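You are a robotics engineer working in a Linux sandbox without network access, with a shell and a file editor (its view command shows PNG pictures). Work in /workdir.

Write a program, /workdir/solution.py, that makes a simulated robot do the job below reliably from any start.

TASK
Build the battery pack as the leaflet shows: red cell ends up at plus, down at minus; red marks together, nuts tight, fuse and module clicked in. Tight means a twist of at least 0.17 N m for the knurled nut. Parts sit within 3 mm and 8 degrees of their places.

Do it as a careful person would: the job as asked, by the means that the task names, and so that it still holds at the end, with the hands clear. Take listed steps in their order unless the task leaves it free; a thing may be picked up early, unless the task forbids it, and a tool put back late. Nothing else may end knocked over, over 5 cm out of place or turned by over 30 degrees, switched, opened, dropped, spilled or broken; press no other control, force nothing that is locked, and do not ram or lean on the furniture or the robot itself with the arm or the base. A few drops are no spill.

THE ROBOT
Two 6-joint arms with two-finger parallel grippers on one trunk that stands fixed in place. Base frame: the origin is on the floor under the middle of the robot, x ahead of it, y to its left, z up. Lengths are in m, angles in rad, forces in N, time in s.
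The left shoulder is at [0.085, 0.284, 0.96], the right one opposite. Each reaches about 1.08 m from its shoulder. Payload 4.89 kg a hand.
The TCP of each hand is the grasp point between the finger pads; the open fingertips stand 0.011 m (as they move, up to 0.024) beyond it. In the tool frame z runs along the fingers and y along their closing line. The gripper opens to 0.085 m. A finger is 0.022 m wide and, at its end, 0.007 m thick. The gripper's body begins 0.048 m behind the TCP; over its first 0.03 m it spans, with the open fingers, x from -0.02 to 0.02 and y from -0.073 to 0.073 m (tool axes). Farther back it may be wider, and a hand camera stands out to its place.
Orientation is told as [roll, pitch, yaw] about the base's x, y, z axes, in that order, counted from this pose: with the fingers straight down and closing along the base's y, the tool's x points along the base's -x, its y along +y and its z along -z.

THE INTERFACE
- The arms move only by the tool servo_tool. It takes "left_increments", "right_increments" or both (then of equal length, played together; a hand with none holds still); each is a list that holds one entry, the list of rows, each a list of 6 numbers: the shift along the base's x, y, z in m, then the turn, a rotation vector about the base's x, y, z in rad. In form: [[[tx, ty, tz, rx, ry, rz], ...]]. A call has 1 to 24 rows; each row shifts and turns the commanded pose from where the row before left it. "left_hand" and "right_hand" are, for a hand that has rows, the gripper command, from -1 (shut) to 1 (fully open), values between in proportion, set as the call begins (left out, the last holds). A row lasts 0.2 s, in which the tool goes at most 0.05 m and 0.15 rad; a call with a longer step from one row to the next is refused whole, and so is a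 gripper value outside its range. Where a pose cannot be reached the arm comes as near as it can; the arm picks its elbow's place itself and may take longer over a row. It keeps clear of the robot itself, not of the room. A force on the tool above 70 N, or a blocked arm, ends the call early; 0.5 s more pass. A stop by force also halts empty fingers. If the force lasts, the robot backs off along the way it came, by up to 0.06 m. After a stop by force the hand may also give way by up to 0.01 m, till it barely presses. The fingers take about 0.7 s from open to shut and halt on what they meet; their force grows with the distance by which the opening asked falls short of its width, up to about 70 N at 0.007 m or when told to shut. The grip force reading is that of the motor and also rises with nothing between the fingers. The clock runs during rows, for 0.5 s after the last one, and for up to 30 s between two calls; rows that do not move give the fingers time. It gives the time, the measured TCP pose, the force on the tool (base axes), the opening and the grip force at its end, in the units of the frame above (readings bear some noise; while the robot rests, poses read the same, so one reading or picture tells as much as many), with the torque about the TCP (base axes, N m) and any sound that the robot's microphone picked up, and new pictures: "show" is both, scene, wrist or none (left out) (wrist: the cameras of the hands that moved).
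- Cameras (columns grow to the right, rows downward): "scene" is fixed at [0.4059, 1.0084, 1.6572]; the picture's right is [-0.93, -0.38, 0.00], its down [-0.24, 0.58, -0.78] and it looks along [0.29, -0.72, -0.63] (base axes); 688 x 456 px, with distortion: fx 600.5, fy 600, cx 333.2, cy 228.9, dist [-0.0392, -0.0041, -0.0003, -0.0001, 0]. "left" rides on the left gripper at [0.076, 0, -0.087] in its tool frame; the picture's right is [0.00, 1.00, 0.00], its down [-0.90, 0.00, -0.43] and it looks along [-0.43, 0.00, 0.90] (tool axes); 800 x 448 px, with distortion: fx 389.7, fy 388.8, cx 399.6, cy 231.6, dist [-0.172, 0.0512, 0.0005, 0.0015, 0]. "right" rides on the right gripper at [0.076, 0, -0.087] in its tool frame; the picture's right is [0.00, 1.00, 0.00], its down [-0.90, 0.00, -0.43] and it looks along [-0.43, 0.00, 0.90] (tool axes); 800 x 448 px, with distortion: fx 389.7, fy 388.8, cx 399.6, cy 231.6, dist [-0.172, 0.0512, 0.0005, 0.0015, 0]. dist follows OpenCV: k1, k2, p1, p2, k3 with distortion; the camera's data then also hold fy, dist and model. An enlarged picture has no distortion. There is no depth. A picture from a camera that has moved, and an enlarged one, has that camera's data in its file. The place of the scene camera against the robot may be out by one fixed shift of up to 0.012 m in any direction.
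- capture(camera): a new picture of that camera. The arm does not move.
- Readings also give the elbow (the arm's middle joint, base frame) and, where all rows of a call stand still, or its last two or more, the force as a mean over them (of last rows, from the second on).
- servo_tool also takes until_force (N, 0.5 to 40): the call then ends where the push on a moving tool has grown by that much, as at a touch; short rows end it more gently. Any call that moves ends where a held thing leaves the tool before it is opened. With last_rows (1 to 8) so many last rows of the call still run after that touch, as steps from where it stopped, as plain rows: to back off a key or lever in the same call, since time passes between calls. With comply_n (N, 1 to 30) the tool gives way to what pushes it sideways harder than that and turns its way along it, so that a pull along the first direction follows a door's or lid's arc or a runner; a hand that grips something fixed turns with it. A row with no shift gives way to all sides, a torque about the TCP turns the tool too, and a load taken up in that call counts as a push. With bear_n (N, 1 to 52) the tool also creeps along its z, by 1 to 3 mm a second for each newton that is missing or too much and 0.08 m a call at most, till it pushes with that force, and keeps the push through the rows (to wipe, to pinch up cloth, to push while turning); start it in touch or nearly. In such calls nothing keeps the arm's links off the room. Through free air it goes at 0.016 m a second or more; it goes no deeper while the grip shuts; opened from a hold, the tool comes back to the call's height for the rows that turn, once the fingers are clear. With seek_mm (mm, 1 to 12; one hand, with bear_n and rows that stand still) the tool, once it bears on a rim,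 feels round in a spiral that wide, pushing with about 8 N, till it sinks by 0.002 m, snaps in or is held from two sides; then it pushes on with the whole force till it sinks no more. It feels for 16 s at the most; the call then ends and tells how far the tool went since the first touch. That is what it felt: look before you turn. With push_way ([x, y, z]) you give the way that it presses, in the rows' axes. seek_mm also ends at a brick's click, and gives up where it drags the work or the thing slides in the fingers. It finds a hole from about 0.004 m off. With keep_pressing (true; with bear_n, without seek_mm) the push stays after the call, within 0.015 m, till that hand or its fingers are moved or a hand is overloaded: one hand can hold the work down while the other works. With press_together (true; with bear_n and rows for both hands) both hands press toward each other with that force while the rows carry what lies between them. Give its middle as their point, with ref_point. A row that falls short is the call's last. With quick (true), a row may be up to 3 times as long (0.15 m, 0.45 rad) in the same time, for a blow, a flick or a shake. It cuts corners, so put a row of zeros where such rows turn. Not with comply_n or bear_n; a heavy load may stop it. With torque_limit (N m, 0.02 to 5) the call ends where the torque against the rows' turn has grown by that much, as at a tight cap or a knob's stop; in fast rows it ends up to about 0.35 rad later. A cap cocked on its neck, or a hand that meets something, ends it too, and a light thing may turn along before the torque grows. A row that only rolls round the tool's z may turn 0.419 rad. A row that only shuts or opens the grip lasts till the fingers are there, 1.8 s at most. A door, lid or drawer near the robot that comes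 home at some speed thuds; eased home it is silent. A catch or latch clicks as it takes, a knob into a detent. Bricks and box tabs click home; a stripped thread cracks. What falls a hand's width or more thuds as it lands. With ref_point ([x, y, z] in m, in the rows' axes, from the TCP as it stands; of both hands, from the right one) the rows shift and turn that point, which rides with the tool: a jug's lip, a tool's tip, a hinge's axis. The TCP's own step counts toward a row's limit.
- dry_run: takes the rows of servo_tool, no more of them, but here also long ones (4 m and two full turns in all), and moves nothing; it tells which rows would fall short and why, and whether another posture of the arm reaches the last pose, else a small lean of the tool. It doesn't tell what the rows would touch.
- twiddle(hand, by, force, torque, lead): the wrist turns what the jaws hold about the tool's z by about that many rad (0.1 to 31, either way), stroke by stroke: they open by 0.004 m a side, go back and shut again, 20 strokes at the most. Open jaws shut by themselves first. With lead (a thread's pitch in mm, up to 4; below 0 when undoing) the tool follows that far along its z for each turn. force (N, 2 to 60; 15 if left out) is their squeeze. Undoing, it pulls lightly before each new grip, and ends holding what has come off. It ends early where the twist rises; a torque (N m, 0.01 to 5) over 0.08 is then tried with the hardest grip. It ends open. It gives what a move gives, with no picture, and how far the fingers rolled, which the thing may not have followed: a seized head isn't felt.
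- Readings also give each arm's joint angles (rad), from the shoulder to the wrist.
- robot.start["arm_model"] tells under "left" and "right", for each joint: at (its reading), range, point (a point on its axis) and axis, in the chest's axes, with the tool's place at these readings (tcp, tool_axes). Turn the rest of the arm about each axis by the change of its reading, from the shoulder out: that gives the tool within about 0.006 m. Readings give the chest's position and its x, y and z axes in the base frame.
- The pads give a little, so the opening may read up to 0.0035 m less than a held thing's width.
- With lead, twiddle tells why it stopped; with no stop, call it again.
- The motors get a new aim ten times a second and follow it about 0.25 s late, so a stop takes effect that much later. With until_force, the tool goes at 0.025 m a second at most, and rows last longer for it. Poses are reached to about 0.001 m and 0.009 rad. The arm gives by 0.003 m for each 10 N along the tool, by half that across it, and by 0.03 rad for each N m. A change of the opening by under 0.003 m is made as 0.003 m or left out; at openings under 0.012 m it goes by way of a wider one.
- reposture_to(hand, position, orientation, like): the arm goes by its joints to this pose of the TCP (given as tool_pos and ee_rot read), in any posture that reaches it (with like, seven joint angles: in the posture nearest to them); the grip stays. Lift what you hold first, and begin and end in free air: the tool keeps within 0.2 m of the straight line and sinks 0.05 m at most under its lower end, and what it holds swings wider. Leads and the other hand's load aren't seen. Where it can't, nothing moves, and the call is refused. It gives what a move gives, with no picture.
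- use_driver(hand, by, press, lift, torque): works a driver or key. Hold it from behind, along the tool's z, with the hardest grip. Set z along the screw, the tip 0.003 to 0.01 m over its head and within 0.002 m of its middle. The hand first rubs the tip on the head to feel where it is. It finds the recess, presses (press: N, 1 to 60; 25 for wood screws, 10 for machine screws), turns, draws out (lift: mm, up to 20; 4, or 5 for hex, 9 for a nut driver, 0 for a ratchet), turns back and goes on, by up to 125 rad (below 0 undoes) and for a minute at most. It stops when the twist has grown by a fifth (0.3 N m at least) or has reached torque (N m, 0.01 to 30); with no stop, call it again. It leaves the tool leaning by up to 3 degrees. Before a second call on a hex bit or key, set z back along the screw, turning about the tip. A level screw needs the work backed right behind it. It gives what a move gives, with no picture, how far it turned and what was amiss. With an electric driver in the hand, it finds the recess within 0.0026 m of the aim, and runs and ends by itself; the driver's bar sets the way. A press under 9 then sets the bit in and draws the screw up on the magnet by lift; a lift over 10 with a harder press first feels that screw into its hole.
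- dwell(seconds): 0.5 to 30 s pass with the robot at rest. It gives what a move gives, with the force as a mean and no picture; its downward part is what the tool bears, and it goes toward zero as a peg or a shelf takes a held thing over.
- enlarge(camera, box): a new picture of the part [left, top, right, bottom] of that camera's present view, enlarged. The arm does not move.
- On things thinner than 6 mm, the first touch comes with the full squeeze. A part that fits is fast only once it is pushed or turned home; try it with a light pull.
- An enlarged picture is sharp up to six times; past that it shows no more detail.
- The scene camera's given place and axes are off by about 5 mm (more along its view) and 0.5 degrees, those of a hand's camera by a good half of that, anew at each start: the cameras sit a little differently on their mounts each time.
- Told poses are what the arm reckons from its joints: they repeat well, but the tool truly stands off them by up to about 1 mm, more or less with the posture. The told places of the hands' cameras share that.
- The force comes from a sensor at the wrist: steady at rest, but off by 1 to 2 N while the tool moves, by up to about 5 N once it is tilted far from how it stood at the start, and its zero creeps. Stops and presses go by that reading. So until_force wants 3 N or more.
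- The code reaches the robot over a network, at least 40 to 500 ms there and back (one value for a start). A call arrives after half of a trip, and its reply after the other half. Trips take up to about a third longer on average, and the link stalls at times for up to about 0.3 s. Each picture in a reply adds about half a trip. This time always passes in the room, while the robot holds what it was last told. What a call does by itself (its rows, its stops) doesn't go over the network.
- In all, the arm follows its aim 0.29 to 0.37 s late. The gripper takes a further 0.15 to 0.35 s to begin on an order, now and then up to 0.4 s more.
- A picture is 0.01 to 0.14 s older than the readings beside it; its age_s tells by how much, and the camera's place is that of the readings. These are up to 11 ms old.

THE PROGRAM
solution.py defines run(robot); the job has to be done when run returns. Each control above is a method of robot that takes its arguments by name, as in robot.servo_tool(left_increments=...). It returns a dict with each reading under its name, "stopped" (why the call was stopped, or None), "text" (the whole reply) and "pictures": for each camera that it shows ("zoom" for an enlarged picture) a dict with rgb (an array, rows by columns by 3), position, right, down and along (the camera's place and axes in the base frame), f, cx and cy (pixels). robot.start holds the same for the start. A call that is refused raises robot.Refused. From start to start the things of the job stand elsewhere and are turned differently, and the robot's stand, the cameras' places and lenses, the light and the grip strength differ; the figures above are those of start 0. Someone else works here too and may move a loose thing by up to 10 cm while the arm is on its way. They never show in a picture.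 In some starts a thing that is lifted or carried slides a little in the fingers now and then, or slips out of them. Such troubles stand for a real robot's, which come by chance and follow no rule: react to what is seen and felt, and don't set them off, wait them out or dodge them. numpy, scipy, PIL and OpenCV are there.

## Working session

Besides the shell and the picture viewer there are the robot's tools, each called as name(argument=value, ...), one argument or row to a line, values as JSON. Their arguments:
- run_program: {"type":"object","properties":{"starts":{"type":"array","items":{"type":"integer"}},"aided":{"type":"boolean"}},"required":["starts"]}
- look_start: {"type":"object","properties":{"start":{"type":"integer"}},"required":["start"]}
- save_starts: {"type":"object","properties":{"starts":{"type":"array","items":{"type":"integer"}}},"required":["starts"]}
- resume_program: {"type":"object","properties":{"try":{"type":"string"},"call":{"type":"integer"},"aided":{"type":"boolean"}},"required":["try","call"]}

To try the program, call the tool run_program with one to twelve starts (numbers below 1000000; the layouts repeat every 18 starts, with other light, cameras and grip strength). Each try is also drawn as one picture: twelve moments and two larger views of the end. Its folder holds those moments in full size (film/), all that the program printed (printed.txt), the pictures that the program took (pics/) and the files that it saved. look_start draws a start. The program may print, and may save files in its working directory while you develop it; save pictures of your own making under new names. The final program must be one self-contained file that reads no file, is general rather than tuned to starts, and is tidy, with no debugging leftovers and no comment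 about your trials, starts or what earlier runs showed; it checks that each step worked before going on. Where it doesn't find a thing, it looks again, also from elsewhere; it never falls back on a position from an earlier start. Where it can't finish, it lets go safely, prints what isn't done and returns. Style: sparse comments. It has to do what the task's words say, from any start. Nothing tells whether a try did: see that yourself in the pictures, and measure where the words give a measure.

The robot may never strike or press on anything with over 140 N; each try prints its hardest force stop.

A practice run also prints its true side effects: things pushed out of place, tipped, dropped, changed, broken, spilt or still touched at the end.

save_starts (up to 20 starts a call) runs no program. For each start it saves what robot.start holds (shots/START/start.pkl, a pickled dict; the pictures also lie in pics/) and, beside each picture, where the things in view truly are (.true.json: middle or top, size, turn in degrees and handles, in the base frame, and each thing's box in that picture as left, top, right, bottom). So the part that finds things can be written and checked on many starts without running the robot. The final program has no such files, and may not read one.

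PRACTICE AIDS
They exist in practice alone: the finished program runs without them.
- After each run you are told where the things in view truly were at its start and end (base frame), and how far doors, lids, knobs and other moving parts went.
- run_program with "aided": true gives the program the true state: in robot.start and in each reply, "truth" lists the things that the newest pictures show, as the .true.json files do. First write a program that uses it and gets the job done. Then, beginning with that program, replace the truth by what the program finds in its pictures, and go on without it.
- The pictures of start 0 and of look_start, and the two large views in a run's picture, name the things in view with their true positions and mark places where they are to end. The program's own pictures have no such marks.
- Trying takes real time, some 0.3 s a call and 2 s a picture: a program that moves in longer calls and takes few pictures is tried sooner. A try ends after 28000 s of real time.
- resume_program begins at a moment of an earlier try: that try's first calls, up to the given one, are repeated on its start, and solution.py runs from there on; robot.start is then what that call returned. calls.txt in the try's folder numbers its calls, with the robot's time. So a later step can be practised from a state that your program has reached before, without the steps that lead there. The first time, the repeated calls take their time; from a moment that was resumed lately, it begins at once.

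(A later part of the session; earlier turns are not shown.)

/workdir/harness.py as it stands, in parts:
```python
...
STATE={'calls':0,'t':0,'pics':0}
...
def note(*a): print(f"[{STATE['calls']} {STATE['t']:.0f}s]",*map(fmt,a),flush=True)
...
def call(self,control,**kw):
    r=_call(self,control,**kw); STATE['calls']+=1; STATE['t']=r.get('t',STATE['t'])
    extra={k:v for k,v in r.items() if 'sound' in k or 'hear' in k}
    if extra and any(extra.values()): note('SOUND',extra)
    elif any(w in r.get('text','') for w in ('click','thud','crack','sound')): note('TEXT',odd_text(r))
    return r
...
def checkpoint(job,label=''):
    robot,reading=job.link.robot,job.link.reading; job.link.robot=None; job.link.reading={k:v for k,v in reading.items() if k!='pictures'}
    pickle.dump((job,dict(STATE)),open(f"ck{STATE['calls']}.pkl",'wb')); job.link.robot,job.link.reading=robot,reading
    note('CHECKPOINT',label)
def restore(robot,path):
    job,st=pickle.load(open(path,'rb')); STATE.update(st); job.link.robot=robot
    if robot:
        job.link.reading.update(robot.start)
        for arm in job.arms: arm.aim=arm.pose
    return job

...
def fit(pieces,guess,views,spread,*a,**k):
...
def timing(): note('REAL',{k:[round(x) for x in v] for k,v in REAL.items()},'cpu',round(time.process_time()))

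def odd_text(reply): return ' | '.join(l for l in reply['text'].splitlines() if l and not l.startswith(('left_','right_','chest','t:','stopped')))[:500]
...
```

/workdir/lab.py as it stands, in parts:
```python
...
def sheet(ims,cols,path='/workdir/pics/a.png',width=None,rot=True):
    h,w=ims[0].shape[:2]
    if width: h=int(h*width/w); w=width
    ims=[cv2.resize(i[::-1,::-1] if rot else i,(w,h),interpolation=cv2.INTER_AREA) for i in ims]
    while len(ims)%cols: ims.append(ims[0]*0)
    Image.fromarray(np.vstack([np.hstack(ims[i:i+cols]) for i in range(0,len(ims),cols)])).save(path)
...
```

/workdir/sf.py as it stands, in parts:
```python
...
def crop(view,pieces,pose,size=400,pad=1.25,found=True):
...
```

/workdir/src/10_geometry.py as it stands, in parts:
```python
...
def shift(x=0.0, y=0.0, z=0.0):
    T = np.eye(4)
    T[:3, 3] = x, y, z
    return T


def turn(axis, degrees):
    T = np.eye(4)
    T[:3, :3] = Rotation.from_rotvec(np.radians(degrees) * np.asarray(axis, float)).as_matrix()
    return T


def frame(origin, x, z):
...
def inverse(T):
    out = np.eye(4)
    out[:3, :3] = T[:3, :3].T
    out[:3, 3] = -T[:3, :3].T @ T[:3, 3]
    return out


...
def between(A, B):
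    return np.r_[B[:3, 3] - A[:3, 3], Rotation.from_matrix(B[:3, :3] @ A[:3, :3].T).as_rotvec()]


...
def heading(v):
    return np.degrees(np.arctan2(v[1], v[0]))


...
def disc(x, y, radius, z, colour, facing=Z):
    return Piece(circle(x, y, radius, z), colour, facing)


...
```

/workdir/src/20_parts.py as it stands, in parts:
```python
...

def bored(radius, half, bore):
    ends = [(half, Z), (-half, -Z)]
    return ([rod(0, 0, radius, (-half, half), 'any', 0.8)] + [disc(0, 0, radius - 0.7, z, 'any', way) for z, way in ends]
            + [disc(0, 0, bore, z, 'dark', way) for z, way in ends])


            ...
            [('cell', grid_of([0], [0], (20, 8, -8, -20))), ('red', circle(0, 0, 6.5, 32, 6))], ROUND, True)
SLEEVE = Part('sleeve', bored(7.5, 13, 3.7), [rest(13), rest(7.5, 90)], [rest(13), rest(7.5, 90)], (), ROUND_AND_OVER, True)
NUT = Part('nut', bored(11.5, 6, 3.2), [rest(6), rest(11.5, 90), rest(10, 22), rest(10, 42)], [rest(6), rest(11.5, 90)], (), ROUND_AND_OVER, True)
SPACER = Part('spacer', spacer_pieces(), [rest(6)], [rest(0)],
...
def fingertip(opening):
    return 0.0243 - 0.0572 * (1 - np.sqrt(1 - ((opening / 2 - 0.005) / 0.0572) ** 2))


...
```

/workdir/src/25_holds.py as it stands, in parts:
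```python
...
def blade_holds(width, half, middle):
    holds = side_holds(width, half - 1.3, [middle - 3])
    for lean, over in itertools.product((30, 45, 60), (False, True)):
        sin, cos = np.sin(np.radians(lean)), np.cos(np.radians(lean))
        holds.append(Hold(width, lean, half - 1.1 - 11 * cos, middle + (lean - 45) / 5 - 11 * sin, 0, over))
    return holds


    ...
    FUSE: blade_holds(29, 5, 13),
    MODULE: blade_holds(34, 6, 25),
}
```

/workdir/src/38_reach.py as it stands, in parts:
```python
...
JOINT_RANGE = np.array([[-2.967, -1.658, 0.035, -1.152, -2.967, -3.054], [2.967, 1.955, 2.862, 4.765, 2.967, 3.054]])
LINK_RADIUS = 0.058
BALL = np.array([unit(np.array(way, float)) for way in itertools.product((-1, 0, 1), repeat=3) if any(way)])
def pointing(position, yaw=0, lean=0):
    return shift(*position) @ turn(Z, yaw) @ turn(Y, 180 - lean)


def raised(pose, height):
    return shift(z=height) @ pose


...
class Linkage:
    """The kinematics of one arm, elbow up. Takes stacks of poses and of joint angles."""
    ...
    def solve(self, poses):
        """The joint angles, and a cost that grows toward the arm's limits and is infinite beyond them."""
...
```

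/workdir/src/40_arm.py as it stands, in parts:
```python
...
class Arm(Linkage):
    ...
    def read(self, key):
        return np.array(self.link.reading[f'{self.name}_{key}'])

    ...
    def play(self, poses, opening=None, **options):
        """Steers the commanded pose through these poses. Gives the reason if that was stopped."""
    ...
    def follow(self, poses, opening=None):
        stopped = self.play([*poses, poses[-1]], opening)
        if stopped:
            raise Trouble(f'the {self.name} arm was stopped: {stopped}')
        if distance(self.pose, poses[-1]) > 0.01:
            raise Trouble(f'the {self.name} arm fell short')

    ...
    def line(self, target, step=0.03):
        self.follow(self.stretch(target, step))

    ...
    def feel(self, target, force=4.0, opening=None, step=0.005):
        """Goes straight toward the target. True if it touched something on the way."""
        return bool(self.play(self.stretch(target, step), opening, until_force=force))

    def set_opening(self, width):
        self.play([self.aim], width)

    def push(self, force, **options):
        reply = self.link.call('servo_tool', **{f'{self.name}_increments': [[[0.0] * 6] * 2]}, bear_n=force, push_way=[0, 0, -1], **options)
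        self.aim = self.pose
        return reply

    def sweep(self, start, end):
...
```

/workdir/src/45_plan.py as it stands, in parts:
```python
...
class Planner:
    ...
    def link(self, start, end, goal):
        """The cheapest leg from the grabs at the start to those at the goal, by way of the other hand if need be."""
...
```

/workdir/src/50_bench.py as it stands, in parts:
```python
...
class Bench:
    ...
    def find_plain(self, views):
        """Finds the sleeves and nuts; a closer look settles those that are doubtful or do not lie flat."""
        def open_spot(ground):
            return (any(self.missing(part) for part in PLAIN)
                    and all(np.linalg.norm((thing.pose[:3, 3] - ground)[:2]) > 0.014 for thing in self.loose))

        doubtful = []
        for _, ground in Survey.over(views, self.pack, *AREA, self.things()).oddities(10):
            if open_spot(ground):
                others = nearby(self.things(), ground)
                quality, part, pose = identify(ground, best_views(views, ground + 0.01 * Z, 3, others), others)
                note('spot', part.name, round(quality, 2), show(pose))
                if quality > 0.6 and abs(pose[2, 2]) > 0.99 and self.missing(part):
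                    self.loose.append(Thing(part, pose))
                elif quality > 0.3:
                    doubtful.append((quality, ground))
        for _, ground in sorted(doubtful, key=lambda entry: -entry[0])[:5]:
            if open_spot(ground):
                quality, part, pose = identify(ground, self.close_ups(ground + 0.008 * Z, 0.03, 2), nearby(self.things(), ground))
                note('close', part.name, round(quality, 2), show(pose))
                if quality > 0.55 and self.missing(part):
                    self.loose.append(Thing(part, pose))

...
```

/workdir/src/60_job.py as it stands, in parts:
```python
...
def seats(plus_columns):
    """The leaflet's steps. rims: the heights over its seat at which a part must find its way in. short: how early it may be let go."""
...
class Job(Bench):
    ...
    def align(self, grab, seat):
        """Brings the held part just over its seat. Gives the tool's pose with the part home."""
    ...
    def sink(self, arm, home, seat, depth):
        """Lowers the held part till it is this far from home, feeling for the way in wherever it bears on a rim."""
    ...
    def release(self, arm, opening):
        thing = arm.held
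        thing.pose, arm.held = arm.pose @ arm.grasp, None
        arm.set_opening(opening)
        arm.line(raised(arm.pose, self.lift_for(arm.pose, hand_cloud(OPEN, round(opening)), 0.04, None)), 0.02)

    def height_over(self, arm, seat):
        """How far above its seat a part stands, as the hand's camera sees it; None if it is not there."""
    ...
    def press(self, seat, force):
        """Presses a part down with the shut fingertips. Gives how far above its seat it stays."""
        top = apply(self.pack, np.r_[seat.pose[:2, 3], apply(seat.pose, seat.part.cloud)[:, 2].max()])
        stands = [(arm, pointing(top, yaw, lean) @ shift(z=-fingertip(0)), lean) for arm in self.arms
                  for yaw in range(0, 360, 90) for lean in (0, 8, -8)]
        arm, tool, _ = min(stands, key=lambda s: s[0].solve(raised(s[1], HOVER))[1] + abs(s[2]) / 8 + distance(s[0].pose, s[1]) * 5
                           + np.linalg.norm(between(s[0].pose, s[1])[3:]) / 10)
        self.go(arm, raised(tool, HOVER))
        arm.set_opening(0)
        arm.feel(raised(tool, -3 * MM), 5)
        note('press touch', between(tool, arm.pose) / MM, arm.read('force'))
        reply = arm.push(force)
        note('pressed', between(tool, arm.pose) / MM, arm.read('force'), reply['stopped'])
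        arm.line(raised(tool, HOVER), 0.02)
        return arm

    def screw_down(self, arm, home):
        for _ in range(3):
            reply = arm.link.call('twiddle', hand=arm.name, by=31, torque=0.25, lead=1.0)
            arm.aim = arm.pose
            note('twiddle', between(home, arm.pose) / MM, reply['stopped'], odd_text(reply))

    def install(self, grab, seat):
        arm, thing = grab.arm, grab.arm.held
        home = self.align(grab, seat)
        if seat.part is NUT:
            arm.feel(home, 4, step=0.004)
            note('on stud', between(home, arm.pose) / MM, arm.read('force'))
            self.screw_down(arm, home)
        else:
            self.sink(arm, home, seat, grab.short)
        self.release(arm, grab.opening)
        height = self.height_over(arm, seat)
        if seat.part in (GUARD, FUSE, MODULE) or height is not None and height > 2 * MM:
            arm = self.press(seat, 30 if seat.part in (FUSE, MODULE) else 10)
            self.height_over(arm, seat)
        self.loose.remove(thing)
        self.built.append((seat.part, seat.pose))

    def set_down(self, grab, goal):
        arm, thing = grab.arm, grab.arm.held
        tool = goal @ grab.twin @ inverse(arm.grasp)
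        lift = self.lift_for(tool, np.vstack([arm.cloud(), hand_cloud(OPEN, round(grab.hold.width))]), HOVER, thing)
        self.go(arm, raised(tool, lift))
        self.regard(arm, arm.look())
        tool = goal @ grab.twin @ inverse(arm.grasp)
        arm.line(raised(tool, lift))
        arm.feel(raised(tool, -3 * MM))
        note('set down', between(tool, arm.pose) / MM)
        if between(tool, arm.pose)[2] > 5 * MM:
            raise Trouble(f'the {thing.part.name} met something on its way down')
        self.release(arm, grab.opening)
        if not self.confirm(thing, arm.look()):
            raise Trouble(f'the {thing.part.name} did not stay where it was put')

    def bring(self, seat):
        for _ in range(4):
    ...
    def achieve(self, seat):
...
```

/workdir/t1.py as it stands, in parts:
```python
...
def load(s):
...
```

View /workdir/pics/a.png

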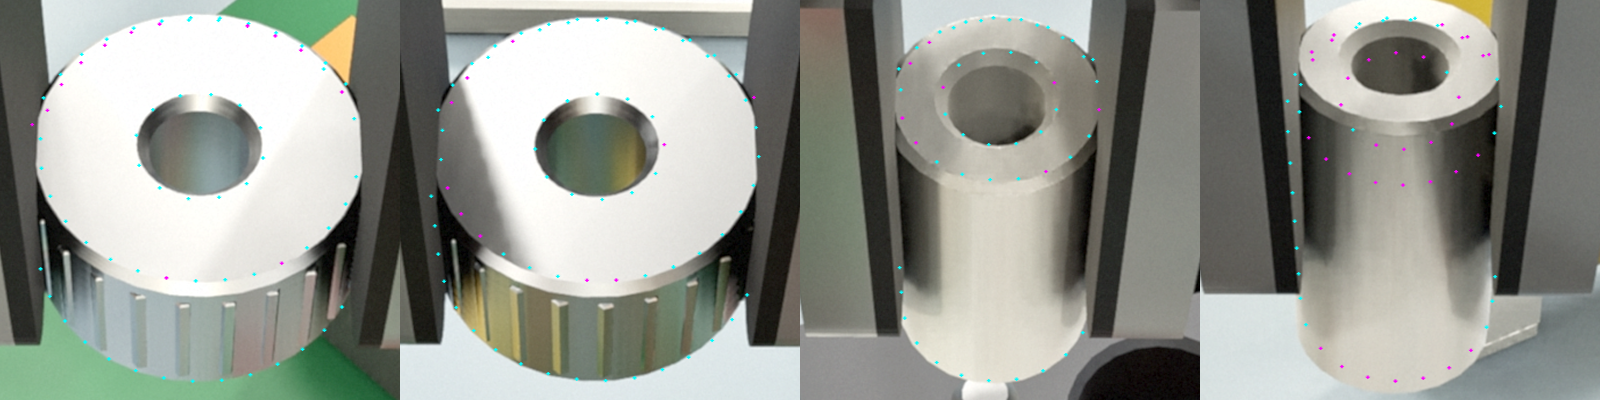

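```bash
cd /workdir && python3 - <<'E'
p='src/20_parts.py'; s=open(p).read()
s=s.replace('''def bored(radius, half, bore):
    ends = [(half, Z), (-half, -Z)]
    return ([rod(0, 0, radius, (-half, half), 'any', 0.8)] + [disc(0, 0, radius - 0.7, z, 'any', way) for z, way in ends]
            + [disc(0, 0, bore, z, 'dark', way) for z, way in ends])''','''def bored(radius, half, bore):
    ends = [(half, Z), (-half, -Z)]
    return [rod(0, 0, radius, (-half, half), 'any', 0.65)] + [disc(0, 0, r, z, 'any', way) for z, way in ends for r in (radius - 0.65, bore)]''')
s=s.replace("bored(7.5, 13, 3.7)","bored(7.5, 13, 4.3)").replace("bored(11.5, 6, 3.2)","bored(11.5, 6, 4.1)")
open(p,'w').write(s)
E
cat > t19.py <<'E'
from lab import *
from sf import crop
np.set_printoptions(precision=1)
ims=[]
for part,n in((NUT,(189,194,218,223)),(SLEEVE,(61,66,81,86))):
    for k in n:
        _,_,pose,vs,spread,ar,_,_=pickle.load(open(f'runs/016_start9/fits/{k:04d}_z_{part.name}.pkl','rb'))
        tool=vs[0].blockers[0][1]
        p=frame(pose[:3,3],X,-tool[:3,2]) if part is NUT else pose
        p,q=fit(part.pieces,p,vs,(1.5,.5,1.5,.1,.1,.1),1.5*MM,tool[:3,:3])
        p2,q2=fit(part.pieces,p,vs,(1.5,.5,1.5,1,10,1),1.0*MM,tool[:3,:3])
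        print(round(q,2),round(q2,2),between(inverse(tool)@p,inverse(tool)@p2)/MM,(inverse(tool)@p)[:3,3]/MM)
        if k in n[::2]: ims+=[crop(vs[0],part.pieces,p,400,1.1)]
sheet(ims,4)
E
python3 t19.py; (python3 tsurvey.py 0 2 3 4 5 6 > /tmp/a.txt 2>&1 &  python3 tsurvey.py 8 9 12 13 16 17 > /tmp/b.txt 2>&1; wait); cat /tmp/a.txt /tmp/b.txt | sed 's/worst.*off/off/'
```

```text
0.95 0.95 [ 0.   0.  -0.1 -0.2 -1.9 -0. ] [-0.6 -0.4 20.2]
0.97 0.97 [ 0.   0.  -0.1  0.5 -8.6 -0. ] [-0.9 -0.4 20.1]
0.97 0.98 [-0.   0.1  0.   0.2  0.1 -0. ] [-0.1 -0.3 18.7]
0.91 0.93 [-0.1  0.   0.1  0.2 10.2 -0. ] [ 0.1  0.1 18.7]
0.93 0.9 [ 0.   0.  -0.   0.2 -3.7 -0. ] [ 0.4 -0.3 21.6]
0.84 0.86 [-0.   0.  -0.   0.1 -5.9 -0. ] [ 0.6 -0.7 21.4]
0.89 0.89 [-0.   0.   0.  -0.4  0.7  0.1] [ 1.6 -0.3 24.4]
0.9 0.9 [-0.   0.   0.  -0.6  0.9  0.1] [ 2.  -0.3 24.4]
0 missing ['nut'] off [] spots s0.65/0 s0.68/1 n0.79/2 n0.57/43 n0.47/90 s0.53/89 n0.43/89 s0.44/90 s0.37/90 s0.45/89 10+6s
2 missing ['sleeve'] off [] spots s0.65/0 n0.78/1 s0.59/1 n0.75/1 s0.37/90 s0.51/90 s0.46/90 n0.46/88 s0.49/91 n0.39/92 10+6s
3 missing ['nut'] off [] spots s0.64/0 n0.79/0 s0.71/0 n0.58/90 n0.45/88 s0.44/90 s0.55/89 s0.50/89 s0.51/90 s0.48/90 8+6s
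4 missing [] off [] spots s0.71/0 s0.72/1 n0.78/2 n0.75/2 9+3s
5 missing ['sleeve', 'nut'] off [] spots n0.77/4 s0.61/1 s0.57/0 n0.66/45 n0.47/87 s0.45/90 s0.45/90 s0.44/90 s0.44/90 n0.27/90 9+5s
6 missing ['nut'] off [] spots s0.66/0 s0.63/1 n0.77/2 n0.75/21 n0.46/88 s0.49/90 s0.51/90 s0.52/90 s0.48/90 n0.33/90 10+5s
8 missing ['sleeve', 'sleeve'] off [] spots s0.58/1 n0.70/2 n0.72/1 s0.62/90 s0.62/90 n0.40/90 n0.39/87 s0.50/89 s0.38/90 s0.30/90 11+6s
9 missing ['sleeve'] off [] spots s0.63/0 s0.59/1 n0.73/1 n0.68/0 s0.48/90 s0.43/89 n0.38/93 s0.36/90 s0.41/89 n0.47/88 11+6s
12 missing [] off [] spots s0.61/0 s0.66/1 n0.79/1 n0.73/3 9+3s
13 missing ['sleeve'] off [] spots s0.65/0 n0.75/2 n0.77/3 s0.87/90 n0.30/92 n0.33/89 n0.41/88 s0.38/90 s0.42/90 s0.36/90 10+6s
16 missing ['nut'] off [] spots s0.65/1 n0.72/1 s0.70/0 n0.62/41 n0.55/87 s0.49/90 s0.36/90 n0.38/90 s0.47/90 s0.48/90 9+6s
17 missing ['sleeve', 'nut'] off [] spots s0.68/1 s0.59/1 n0.73/2 n0.45/89 s0.50/91 s0.51/90 n0.32/90 s0.37/90 s0.45/90 n0.22/90 9+5s
```

View /workdir/pics/a.png

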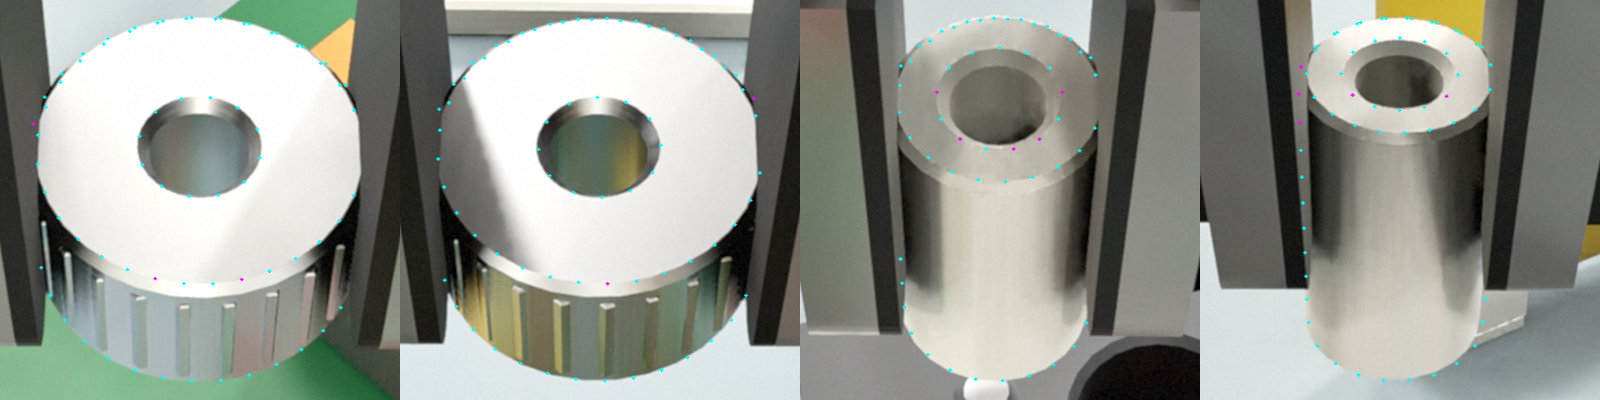

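```bash
cd /workdir && python3 - <<'E'
p='src/50_bench.py'; s=open(p).read()
s=s.replace("if quality > 0.6 and abs(pose[2, 2]) > 0.99","if quality > 0.56 and abs(pose[2, 2]) > 0.99")
open(p,'w').write(s)
p='src/25_holds.py'; s=open(p).read()
s=s.replace("blade_holds(34, 6, 25)","blade_holds(34, 6, 27)")
open(p,'w').write(s)
p='src/40_arm.py'; s=open(p).read()
s=s.replace('''    def push(self, force, **options):
        reply = self.link.call('servo_tool', **{f'{self.name}_increments': [[[0.0] * 6] * 2]}, bear_n=force, push_way=[0, 0, -1], **options)
        self.aim = self.pose
        return reply
''','''    def push(self, force, rows=2, **options):
        reply = self.link.call('servo_tool', **{f'{self.name}_increments': [[[0.0] * 6] * rows]}, bear_n=force, push_way=[0, 0, -1], **options)
        self.aim = self.pose
        return reply

    def roll_left(self, pose, way):
        """How many degrees the wrist can still roll from this pose, about the tool's z (way 1) or against it (way -1)."""
        return np.degrees(ROLL_END - way * self.side * self.solve(pose)[0][5])

    def roll(self, degrees, **options):
        count = int(abs(degrees) / 23) + 1
        return self.play([self.aim @ turn(Z, degrees * k / count) for k in range(1, count + 1)], **options)
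''')
open(p,'w').write(s)
p='src/38_reach.py'; s=open(p).read()
s=s.replace("LINK_RADIUS = 0.058","LINK_RADIUS, ROLL_END = 0.058, 2.8")
open(p,'w').write(s)
p='src/60_job.py'; s=open(p).read()
a=s.index("    def screw_down("); b=s.index("    def set_down(")
s=s[:a]+'''    def screw_down(self, arm, home):
        """Runs the nut down its stud in long strokes, then tightens it by feel."""
        width, grip = arm.hold.width, raised(home, 2.5 * MM)
        arm.line(raised(arm.pose, -1.5 * MM))
        for _ in range(5):
            stopped = arm.roll(arm.roll_left(arm.aim, 1), torque_limit=0.1)
            note('stroke', between(home, arm.pose)[:3] / MM, arm.read('force'), arm.read('torque') * 1000, arm.opening, arm.read('grasp_force'), stopped)
            arm.set_opening(width + 5)
            arm.roll(-arm.roll_left(arm.aim, -1))
            arm.follow([raised(grip, 1.5 * MM), grip])
            if stopped:
                break
            arm.set_opening(width - 3)
        for _ in range(5):
            reply = arm.link.call('twiddle', hand=arm.name, by=7, torque=0.25, lead=1.0)
            arm.aim = arm.pose
            note('twiddle', between(home, arm.pose)[:3] / MM, arm.opening, reply['stopped'], odd_text(reply))
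            if reply['stopped']:
                break
            arm.line(shift(*between(arm.aim, grip)[:3]) @ arm.aim)

    def install(self, grab, seat):
        arm, thing = grab.arm, grab.arm.held
        if seat.part is NUT:
            tool = self.pack @ seat.pose @ grab.twin @ grab.hold.pose
            grab = grab._replace(twin=grab.twin @ grab.hold.pose @ turn(Z, -arm.roll_left(tool, -1)) @ inverse(grab.hold.pose))
        home = self.align(grab, seat)
        if seat.part is NUT:
            arm.feel(home, 4, step=0.004)
            note('on stud', between(home, arm.pose) / MM, arm.read('force'))
            self.screw_down(arm, home)
        elif seat.part in (FUSE, MODULE):
            self.sink(arm, home, seat, 7.5 * MM)
            for _ in range(2):
                reply = arm.push(48, 12, comply_n=3)
                note('plugged', between(home, arm.pose) / MM, arm.read('force'), reply['stopped'], odd_text(reply))
            arm.line(raised(arm.pose, 0 * MM))
            note('eased', between(home, arm.pose) / MM, arm.read('force'))
            grab = grab._replace(opening=grab.hold.width + 4)
        else:
            self.sink(arm, home, seat, grab.short)
        self.release(arm, grab.opening)
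        height = self.height_over(arm, seat)
        if seat.part in (GUARD, FUSE, MODULE) or height is not None and height > 2 * MM:
            arm = self.press(seat, 30 if seat.part in (FUSE, MODULE) else 10)
            self.height_over(arm, seat)
        self.loose.remove(thing)
        self.built.append((seat.part, seat.pose))

'''+s[b:]
s=s.replace("reply = arm.push(force)\n","reply = arm.push(force, 8, comply_n=2)\n")
open(p,'w').write(s)
E
python3 - <<'E'
import sys; sys.path.insert(0,'/workdir')
from harness import *
for n in HANDS:
    L=Linkage(n); t=pointing((.78,0,.86)); print(n,L.side,L.solve(t)[0][5],L.solve(t@turn(Z,30))[0][5])
E
cat > solution.py <<'E'
import sys; sys.path.insert(0,'/workdir')
from harness import *
def run(robot):
    job=restore(robot,'/workdir/runs/016_start9/ck179.pkl'); STATE['zoom']=False
    try:
        S=seats(job.plus_columns)
        for seat in S[-4:]:
            job.achieve(seat); checkpoint(job)
    except Trouble as e: note('TROUBLE',e)
    finally: timing()
E
ls runs/016_start9/*.pkl
```

```text
left 1 0.3666149926386175 -0.15698378295968132
right -1 0.3666149926386175 0.8902137682369163
runs/016_start9/ck111.pkl
runs/016_start9/ck137.pkl
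runs/016_start9/ck163.pkl
runs/016_start9/ck179.pkl
runs/016_start9/ck209.pkl
runs/016_start9/ck232.pkl
runs/016_start9/ck303.pkl
runs/016_start9/ck343.pkl
runs/016_start9/ck52.pkl
runs/016_start9/ck72.pkl
runs/016_start9/ck91.pkl
```

```bash
cd /workdir && sed -i 's/ROLL_END - way \* self.side/ROLL_END + way * self.side/' src/40_arm.py && python3 -c "import harness"
```

```text
(no output)
```

resume_program(
  try="016_start9",
  call=179,
)

```text
start 9: the program ran to its end; ended at 756 s after 160 calls; force stops 0; side effects: none; picture: runs/017_start9/film.png
truly, at the start (base frame, m): battery cell middle [0.65, 0.29, 0.785], turned -115.0 degrees; battery cell middle [0.65, 0.235, 0.785], turned -90.0 degrees; battery cell middle [0.65, 0.18, 0.785], turned -65.0 degrees; battery cell middle [0.618, 0.028, 0.785], turned 158.0 degrees; battery cell middle [0.71, 0.29, 0.785], turned -90.0 degrees; battery cell middle [0.71, 0.235, 0.785], turned -65.0 degrees; battery cell middle [0.71, 0.18, 0.785], turned -115.0 degrees; battery cell middle [0.702, 0.085, 0.785], turned -45.0 degrees; nylon sleeve middle [0.807, 0.277, 0.763], turned 59.0 degrees; side guard middle [0.861, -0.195, 0.788], turned -90.0 degrees; nylon sleeve middle [0.697, 0.337, 0.763], turned -147.0 degrees; side guard middle [0.861, -0.325, 0.788], turned -90.0 degrees; cell spacer middle [0.785, -0.26, 0.768], turned -90.0 degrees; contact plate middle [0.668, -0.26, 0.768], turned -90.0 degrees; knurled nut middle [0.607, 0.237, 0.756], turned 159.0 degrees; knurled nut middle [0.779, 0.346, 0.756], turned -70.0 degrees
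truly, at the end (base frame, m): battery cell middle [0.65, 0.29, 0.785], turned -115.0 degrees; battery cell middle [0.65, 0.235, 0.785], turned -90.0 degrees; battery cell middle [0.65, 0.18, 0.785], turned -65.0 degrees; battery cell middle [0.618, 0.028, 0.785], turned 158.0 degrees; battery cell middle [0.71, 0.29, 0.785], turned -90.0 degrees; battery cell middle [0.71, 0.235, 0.785], turned -65.0 degrees; battery cell middle [0.71, 0.18, 0.785], turned -115.0 degrees; battery cell middle [0.702, 0.085, 0.785], turned -45.0 degrees; nylon sleeve middle [0.781, -0.098, 0.791], turned 28.0 degrees; side guard middle [0.741, -0.031, 0.789], turned -90.0 degrees; side guard middle [0.821, -0.03, 0.789], turned 90.0 degrees; cell spacer middle [0.78, -0.031, 0.814], turned -90.0 degrees; contact plate middle [0.78, -0.031, 0.834], turned -90.0 degrees; knurled nut middle [0.78, 0.038, 0.835], turned 71.0 degrees; knurled nut middle [0.781, -0.098, 0.835], turned 178.0 degrees; blade fuse middle [0.78, -0.01, 0.849], turned 90.0 degrees
3.3 None
[257 568s] stroke [0.1 0.1 1.7] [-0.3  0.3 -1.6] [  0.   0. -40.] 22.30 13.3 None
[262 582s] stroke [0.1 0.2 1.4] [ 0.1 -0.1 -0.1] [ 0. 60. 10.] 22.80 17.7 None
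[267 611s] twiddle [-0.3  0.3  2.5] 34.10 None fingers rolled: 6.999 | strokes: 3
[269 627s] twiddle [-0.2 -0.1  2.6] 33.60 the twist at the wrist rose to the torque asked for fingers rolled: 0.489 | strokes: 2
[272 630s] pack 0.95 [ 0.7 -0.6  0.  -0.  -0.   2.2]
[272 630s] seated 0.37 [ 0.  -0.  -1.  -0.1 -0.2 -0. ]
[272 630s] CHECKPOINT 
[272 630s] plan fuse 0.6869,-0.1293,0.7541/90/-153 1.31 ((left 30 43 0.00) (left 30 35 1.60)) False
[274 637s] confirm fuse 0.69 [ 0.6  0.2  0.  -0.6  0.9 13.8]
[277 645s] closed 28.80 59.5 [-0.3  1.1  2.5]
[281 654s]   steady 0.64 [ 1.2 -0.8  0.1  0.2 -1.1 -0.3] slid 0.43 [  -1.2   -0.4    5.5    0.2 -139.9   -0.3]
[281 654s] pack 0.93 [ 0.  -0.8 -0.1 -0.  -0.   0.9]
[285 661s]   steady 0.73 [ 0.   0.1  0.2  0.  -2.1 -0.1] slid 0.74 [-0.9  0.4  1.5  0.2 33.6 -0.1]
[285 661s] pack 0.94 [ 0.1 -0.8 -0.2 -0.1  0.   1.3]
[287 665s] aligned [ 0.2 -0.5  0.5  5.7  2.4  4.7]
[288 667s] sunk False 7.50 [-0.4  0.4 10.1 -5.7 -6.4 -4.7] [-1.3  1.3  4.3] [-0.7  0.8 -0.3]
[289 668s] push [-0.4  0.2  9.  -4.9 -7.4 -4.2] [-0.9  1.4  8.4] 
[290 672s] SOUND {'heard': 'snap'}
[290 672s] plugged [ -1.   -0.1  -0.4  -4.7 -46.4  -4.3] [-2.1  0.8 48. ] None left joints allow a turn about the tool's z of: [3.316, -2.618] | heard: snap
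[291 675s] plugged [ -1.1  -0.1  -0.4  -4.7 -46.4  -4.3] [-1.8  1.1 48.4] None left joints allow a turn about the tool's z of: [3.316, -2.618]
[292 676s] eased [ -1.1  -0.1  -0.4  -4.7 -47.4  -4.3] [-1.7  1.3 48.5]
fuse: the left arm fell short
[317 716s] survey ((cell 0.6176,0.0271,0.7840/0/0) (cell 0.6494,0.2340,0.7847/0/0) (cell 0.7014,0.0843,0.7840/0/0) (cell 0.6500,0.2892,0.7843/0/0) (cell 0.7099,0.1793,0.7846/0/0) (cell 0.7097,0.2347,0.7844/0/0) (cell 0.6498,0.1794,0.7845/0/0) (cell 0.7097,0.2892,0.7839/0/0) (module 0.8235,0.1650,0.7552/90/56))
[339 755s] survey ((cell 0.6177,0.0273,0.7841/0/0) (cell 0.7015,0.0844,0.7841/0/0) (cell 0.6492,0.2343,0.7847/0/0) (cell 0.7096,0.2345,0.7844/0/0) (cell 0.7101,0.1795,0.7842/0/0) (cell 0.7096,0.2896,0.7843/0/0) (cell 0.6493,0.2892,0.7845/0/0) (cell 0.6491,0.1791,0.7843/0/0) (module 0.8234,0.1649,0.7554/90/55))
fuse: no fuse can be brought to its place
[339 755s] TROUBLE the fuse could not be put in
[339 755s] REAL {'servo_tool': [125, 504, 334], 'capture': [31, 24, 0], 'twiddle': [4, 199, 72]} cpu 26
```

```bash
cd /workdir && sed -n '1,/plan fuse/p' runs/017_start9/printed.txt | cut -c1-260
```

```text
[179 349s] plan nut at y 68 0.6068,0.2368,0.7555/0/0 0.18 ((left 0 37 0.00) (left 0 29 0.00)) False
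[181 353s] confirm nut 0.83 [-0.4  0.3 -0.  -0.9 -0.9  0.1]
[184 361s] closed 22.80 58.5 [0.4 0.1 0.6]
[188 373s]   steady 0.65 [-0.8  0.8  0.1  0.1 -1.5 -0. ] slid 0.42 [   1.     0.4   -1.7    0.  -140.     0. ]
[188 373s] pack 0.96 [ 0.6 -0.5  0.  -0.1  0.  -2.2]
[192 380s]   steady 0.82 [ 0.   0.  -0.   0.1 -2.4  0. ] slid 0.78 [  0.5   0.   -0.2  -0.  -79.3  -0. ]
[192 380s] pack 0.96 [ 0.7 -0.2  0.2 -0.1  0.  -3.9]
[193 383s] aligned [-0.1 -0.1  0.4 -2.1 -0.7 -0.3]
[194 384s] on stud [ 0.2 -0.2  5.1  2.1  0.7  0.3] [ 0.  -0.5  1.2]
[196 390s] stroke [0.4 1.  4.2] [2.9 0.4 0.9] [50. 30. 20.] 22.30 44.3 None
[201 404s] stroke [-0.4  0.2  1.6] [ 1.1  2.2 -0.2] [30. 80. 10.] 22.80 15.2 None
[206 416s] stroke [-0.6  1.   1.9] [-1.8  1.8 -0.1] [90. 90. 20.] 22.30 20.5 None
[211 429s] stroke [0.1 0.4 2. ] [-1.8  3.2  0.1] [30. 90. 20.] 22.30 19.3 None
[216 443s] stroke [-0.4  0.4  1.8] [-1.9  3.   0.3] [90. 50. 10.] 22.80 13.3 None
[221 473s] twiddle [-1.5 -0.   2.3] 34.10 None fingers rolled: 6.999 | strokes: 3
[223 489s] twiddle [-1.2  0.9  1.7] 32.90 the twist at the wrist rose to the torque asked for fingers rolled: 0.489 | strokes: 2
[226 493s] pack 0.90 [ 0.5 -0.3  0.1 -0.  -0.  -0. ]
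[226 493s] seated 0.43 [ 0.  -0.  -1.1 -0.1 -0.  -0. ]
[226 493s] CHECKPOINT 
[226 493s] plan nut at y -68 0.7783,0.3450,0.7551/0/0 0.65 ((left 0 37 0.00) (left 0 29 0.60)) False
[228 497s] confirm nut 0.66 [-0.2  0.2  0.   0.1 -1.5  1.3]
[231 505s] closed 22.30 49.8 [ 0.6 -0.6  0.5]
[234 511s]   steady 0.63 [-0.9  0.8 -0.1  0.4  1.  -0.1] slid 0.40 [-1.7  0.4  1.5  0.1 34.3  0. ]
[234 511s] pack 0.97 [ 0.4 -0.8  0.   0.  -0.   0.7]
[237 516s]   steady 0.79 [ 0.   0.3 -0.  -0.3 -2.7  0. ] slid 0.91 [ 1.2  0.3 -1.5 -0.3  0.5  0. ]
[237 516s] pack 0.94 [ 0.6 -0.9  0.1  0.   0.   0.9]
[239 521s] aligned [-0.1  0.3  0.1 -4.9  5.   0.8]
[240 522s] on stud [-0.  -0.4  6.6  4.9 -5.  -0.8] [ 0.8 -0.2  1.4]
[242 528s] stroke [0.5 0.1 5.5] [2.2 2.1 2. ] [-50.  20.  20.] 22.30 49.7 None
[247 542s] stroke [0.4 0.1 0.8] [0.9 0.4 0.1] [60. 70. 10.] 22.80 15.5 None
[252 555s] stroke [-0.6  0.3  1. ] [-0.5  0.8 -0.3] [20. 10. 20.] 22.80 13.3 None
[257 568s] stroke [0.1 0.1 1.7] [-0.3  0.3 -1.6] [  0.   0. -40.] 22.30 13.3 None
[262 582s] stroke [0.1 0.2 1.4] [ 0.1 -0.1 -0.1] [ 0. 60. 10.] 22.80 17.7 None
[267 611s] twiddle [-0.3  0.3  2.5] 34.10 None fingers rolled: 6.999 | strokes: 3
[269 627s] twiddle [-0.2 -0.1  2.6] 33.60 the twist at the wrist rose to the torque asked for fingers rolled: 0.489 | strokes: 2
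[272 630s] pack 0.95 [ 0.7 -0.6  0.  -0.  -0.   2.2]
[272 630s] seated 0.37 [ 0.  -0.  -1.  -0.1 -0.2 -0. ]
[272 630s] CHECKPOINT 
[272 630s] plan fuse 0.6869,-0.1293,0.7541/90/-153 1.31 ((left 30 43 0.00) (left 30 35 1.60)) False
```

```bash
cd /workdir
grep -h "seated" runs/014_start1/printed.txt runs/016_start9/printed.txt | cut -c1-80 | tr '\n' ';'; echo; python3 sf.py -r -s320 $(ls runs/016_start9/fits/*height_over*.pkl | sed -n '1,5p;8,9p;11,13p')
```

```text
[229 537s] seated 0.73 [ -0.1  -0.   -0.8   1.8 -10.1   0. ];[261 615s] seated 0.92 [ 0.   0.   0.3 -1.1  1.7 -0. ];[278 650s] seated 0.85 [ 0.1  0.   0.6 -3.6  0.8  0. ];[323 736s] seated 0.86 [ 0.1  0.  -0.5 -2.6  4.1  0. ];[341 771s] seated 0.71 [ 0.   0.1  0.6  0.2 -0.7 -0. ];[360 812s] seated 0.62 [-0.  -0.  -1.  -1.9  0.6  0. ];[408 899s] seated 0.46 [ 0.1 -0.   1.2  0.1  1.   0. ];[426 930s] seated 0.75 [-0.1 -0.  -2.   0.2 -8.7 -0.4];[444 968s] seated 1.00 [ -0.1  -0.   -2.    0.  -24.1  -2.9];[72 147s] seated 0.72 [0.  0.  1.1 0.5 0.9 0. ];[91 180s] seated 0.72 [ 0.   0.   0.9  0.1  0.2 -0. ];[111 220s] seated 0.83 [ 0.  -0.   0.6 -1.   1.8 -4.2];[131 261s] seated 0.99 [ 0.   0.  -0.9  2.6  4.9  3. ];[137 272s] seated 0.39 [ -0.1   0.   -0.7  -1.2 -15.4  -3.4];[157 306s] seated 0.97 [ 0.  -0.  -1.4  2.4  6.1  0.9];[163 318s] seated 1.00 [-0.  -0.1 -2.4 16.3 -4.4  0.4];[179 349s] seated 0.94 [ 0.4  0.   0.   0.5  0.4 -3.1];[203 496s] seated 0.69 [-0.   0.   3.1 -0.4 -0.3  0. ];[209 506s] seated 0.64 [-0.  -0.   3.6  0.3 -0.3 -0. ];[232 702s] seated 0.56 [ 0.  -0.   0.1 -0.9  1.  -0. ];[297 841s] seated 0.22 [-0.  -0.   9.5 -0.4 -1.3  0.1];[303 852s] seated 0.57 [-0.   0.   5.8 -0.7 -0.6  0.4];[337 911s] seated 0.08 [ 0.   0.  15.2  0.2  0.   0. ];[343 922s] seated 0.16 [-0.   0.  13.4 -0.1 -0.6 -0.1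];
0072_1_height_over_sleeve.pkl 0.71 [0.0372 0.0542 0.4704 0.1491 2.1884 0.0115]
0091_1_height_over_sleeve.pkl 0.73 [ 0.0334  0.0453  0.3315  0.5699  2.301  -0.001 ]
0111_1_height_over_spacer.pkl 0.83 [ 0.0474 -0.0089  0.5882 -0.9703  1.7953 -4.1605]
0131_1_height_over_guard.pkl 0.99 [0.0406 0.0002 0.27   2.6066 4.9232 2.967 ]
0137_1_height_over_guard.pkl 0.39 [ -0.0923   0.0042   0.0774  -1.2279 -15.3743  -3.3893]
0179_1_height_over_plate.pkl 0.94 [ 0.3548  0.0126  0.0122  0.523   0.4486 -3.065 ]
0203_1_height_over_nut.pkl 0.63 [-0.0029  0.0032  0.0081 -0.0304 -0.2683 -0.0109]
0232_1_height_over_nut.pkl 0.43 [ 0.0211 -0.006   0.1326 -0.4383  0.58    0.0029]
0297_1_height_over_fuse.pkl 0.22 [-0.0152 -0.0016 -0.9114 -0.426  -1.338   0.1114]
0303_1_height_over_fuse.pkl 0.57 [-0.0403  0.0008 -0.5957 -0.7034 -0.6312  0.3547]
```

View /workdir/pics/a.png

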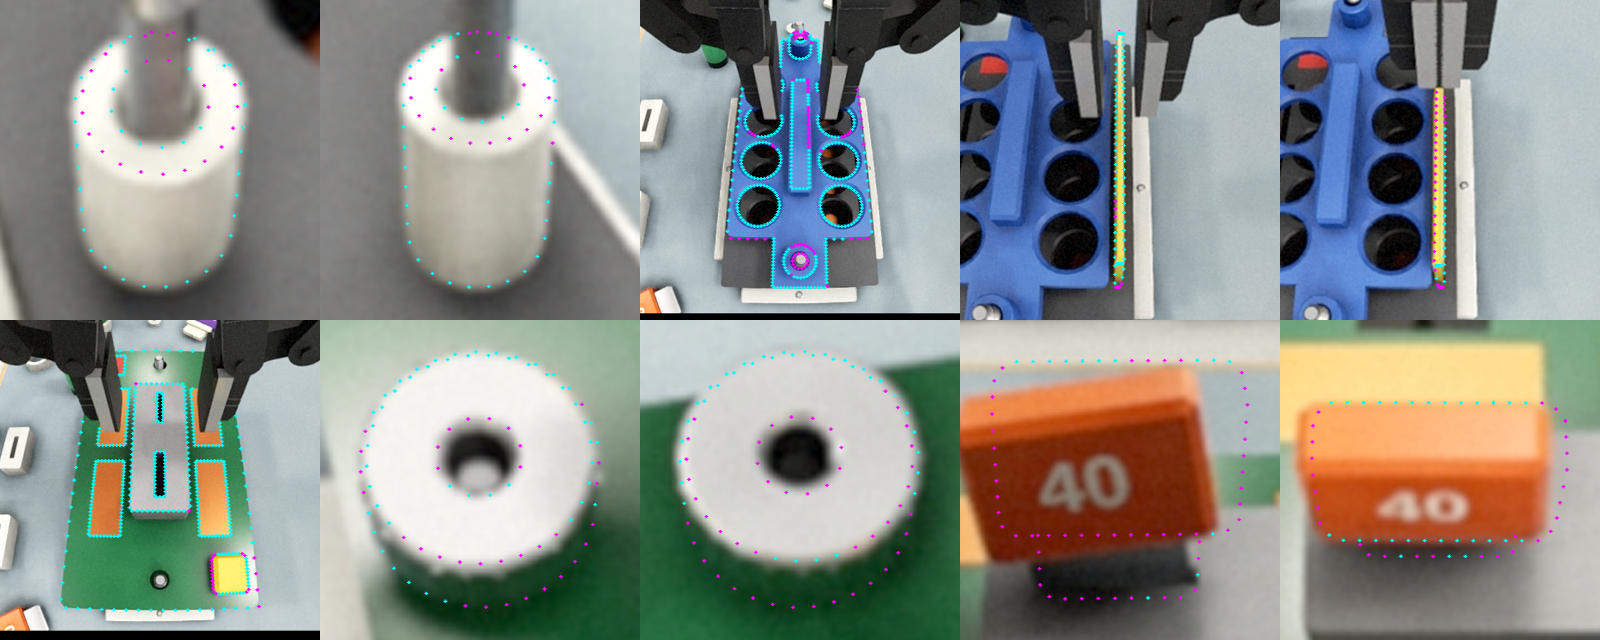

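```bash
cd /workdir && python3 - <<'E'
from harness import *
for H in ((.88,.07),(.83,.02),(.83,.07),(.885,.07)):
  for y in (.068,-.068):
    out=[]
    for lift in (.055,.028,0.008):
        for tilt in np.arange(0,10,.5):
            ok=[]
            for n in HANDS:
                L=Linkage(n); p=np.array([H[0],H[1]+y,.778+.0535+lift]); t=pointing(p,heading(p-L.base),tilt)@shift(z=-fingertip(.023))
                ok.append(L.solve(t)[1])
            if min(ok)<1.5: break
        out.append((lift,float(tilt),HANDS[int(np.argmin(ok))]))
    print(H,y,out)
E
```

```text
(0.88, 0.07) 0.068 [(0.055, 0.0, 'left'), (0.028, 0.0, 'left'), (0.008, 0.0, 'left')]
(0.88, 0.07) -0.068 [(0.055, 4.5, 'left'), (0.028, 3.5, 'left'), (0.008, 2.5, 'left')]
(0.83, 0.02) 0.068 [(0.055, 0.0, 'left'), (0.028, 0.0, 'left'), (0.008, 0.0, 'left')]
(0.83, 0.02) -0.068 [(0.055, 0.0, 'right'), (0.028, 0.0, 'right'), (0.008, 0.0, 'right')]
(0.83, 0.07) 0.068 [(0.055, 0.0, 'left'), (0.028, 0.0, 'left'), (0.008, 0.0, 'left')]
(0.83, 0.07) -0.068 [(0.055, 0.0, 'left'), (0.028, 0.0, 'left'), (0.008, 0.0, 'left')]
(0.885, 0.07) 0.068 [(0.055, 0.0, 'left'), (0.028, 0.0, 'left'), (0.008, 0.0, 'left')]
(0.885, 0.07) -0.068 [(0.055, 5.5, 'left'), (0.028, 4.5, 'left'), (0.008, 3.5, 'left')]
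```

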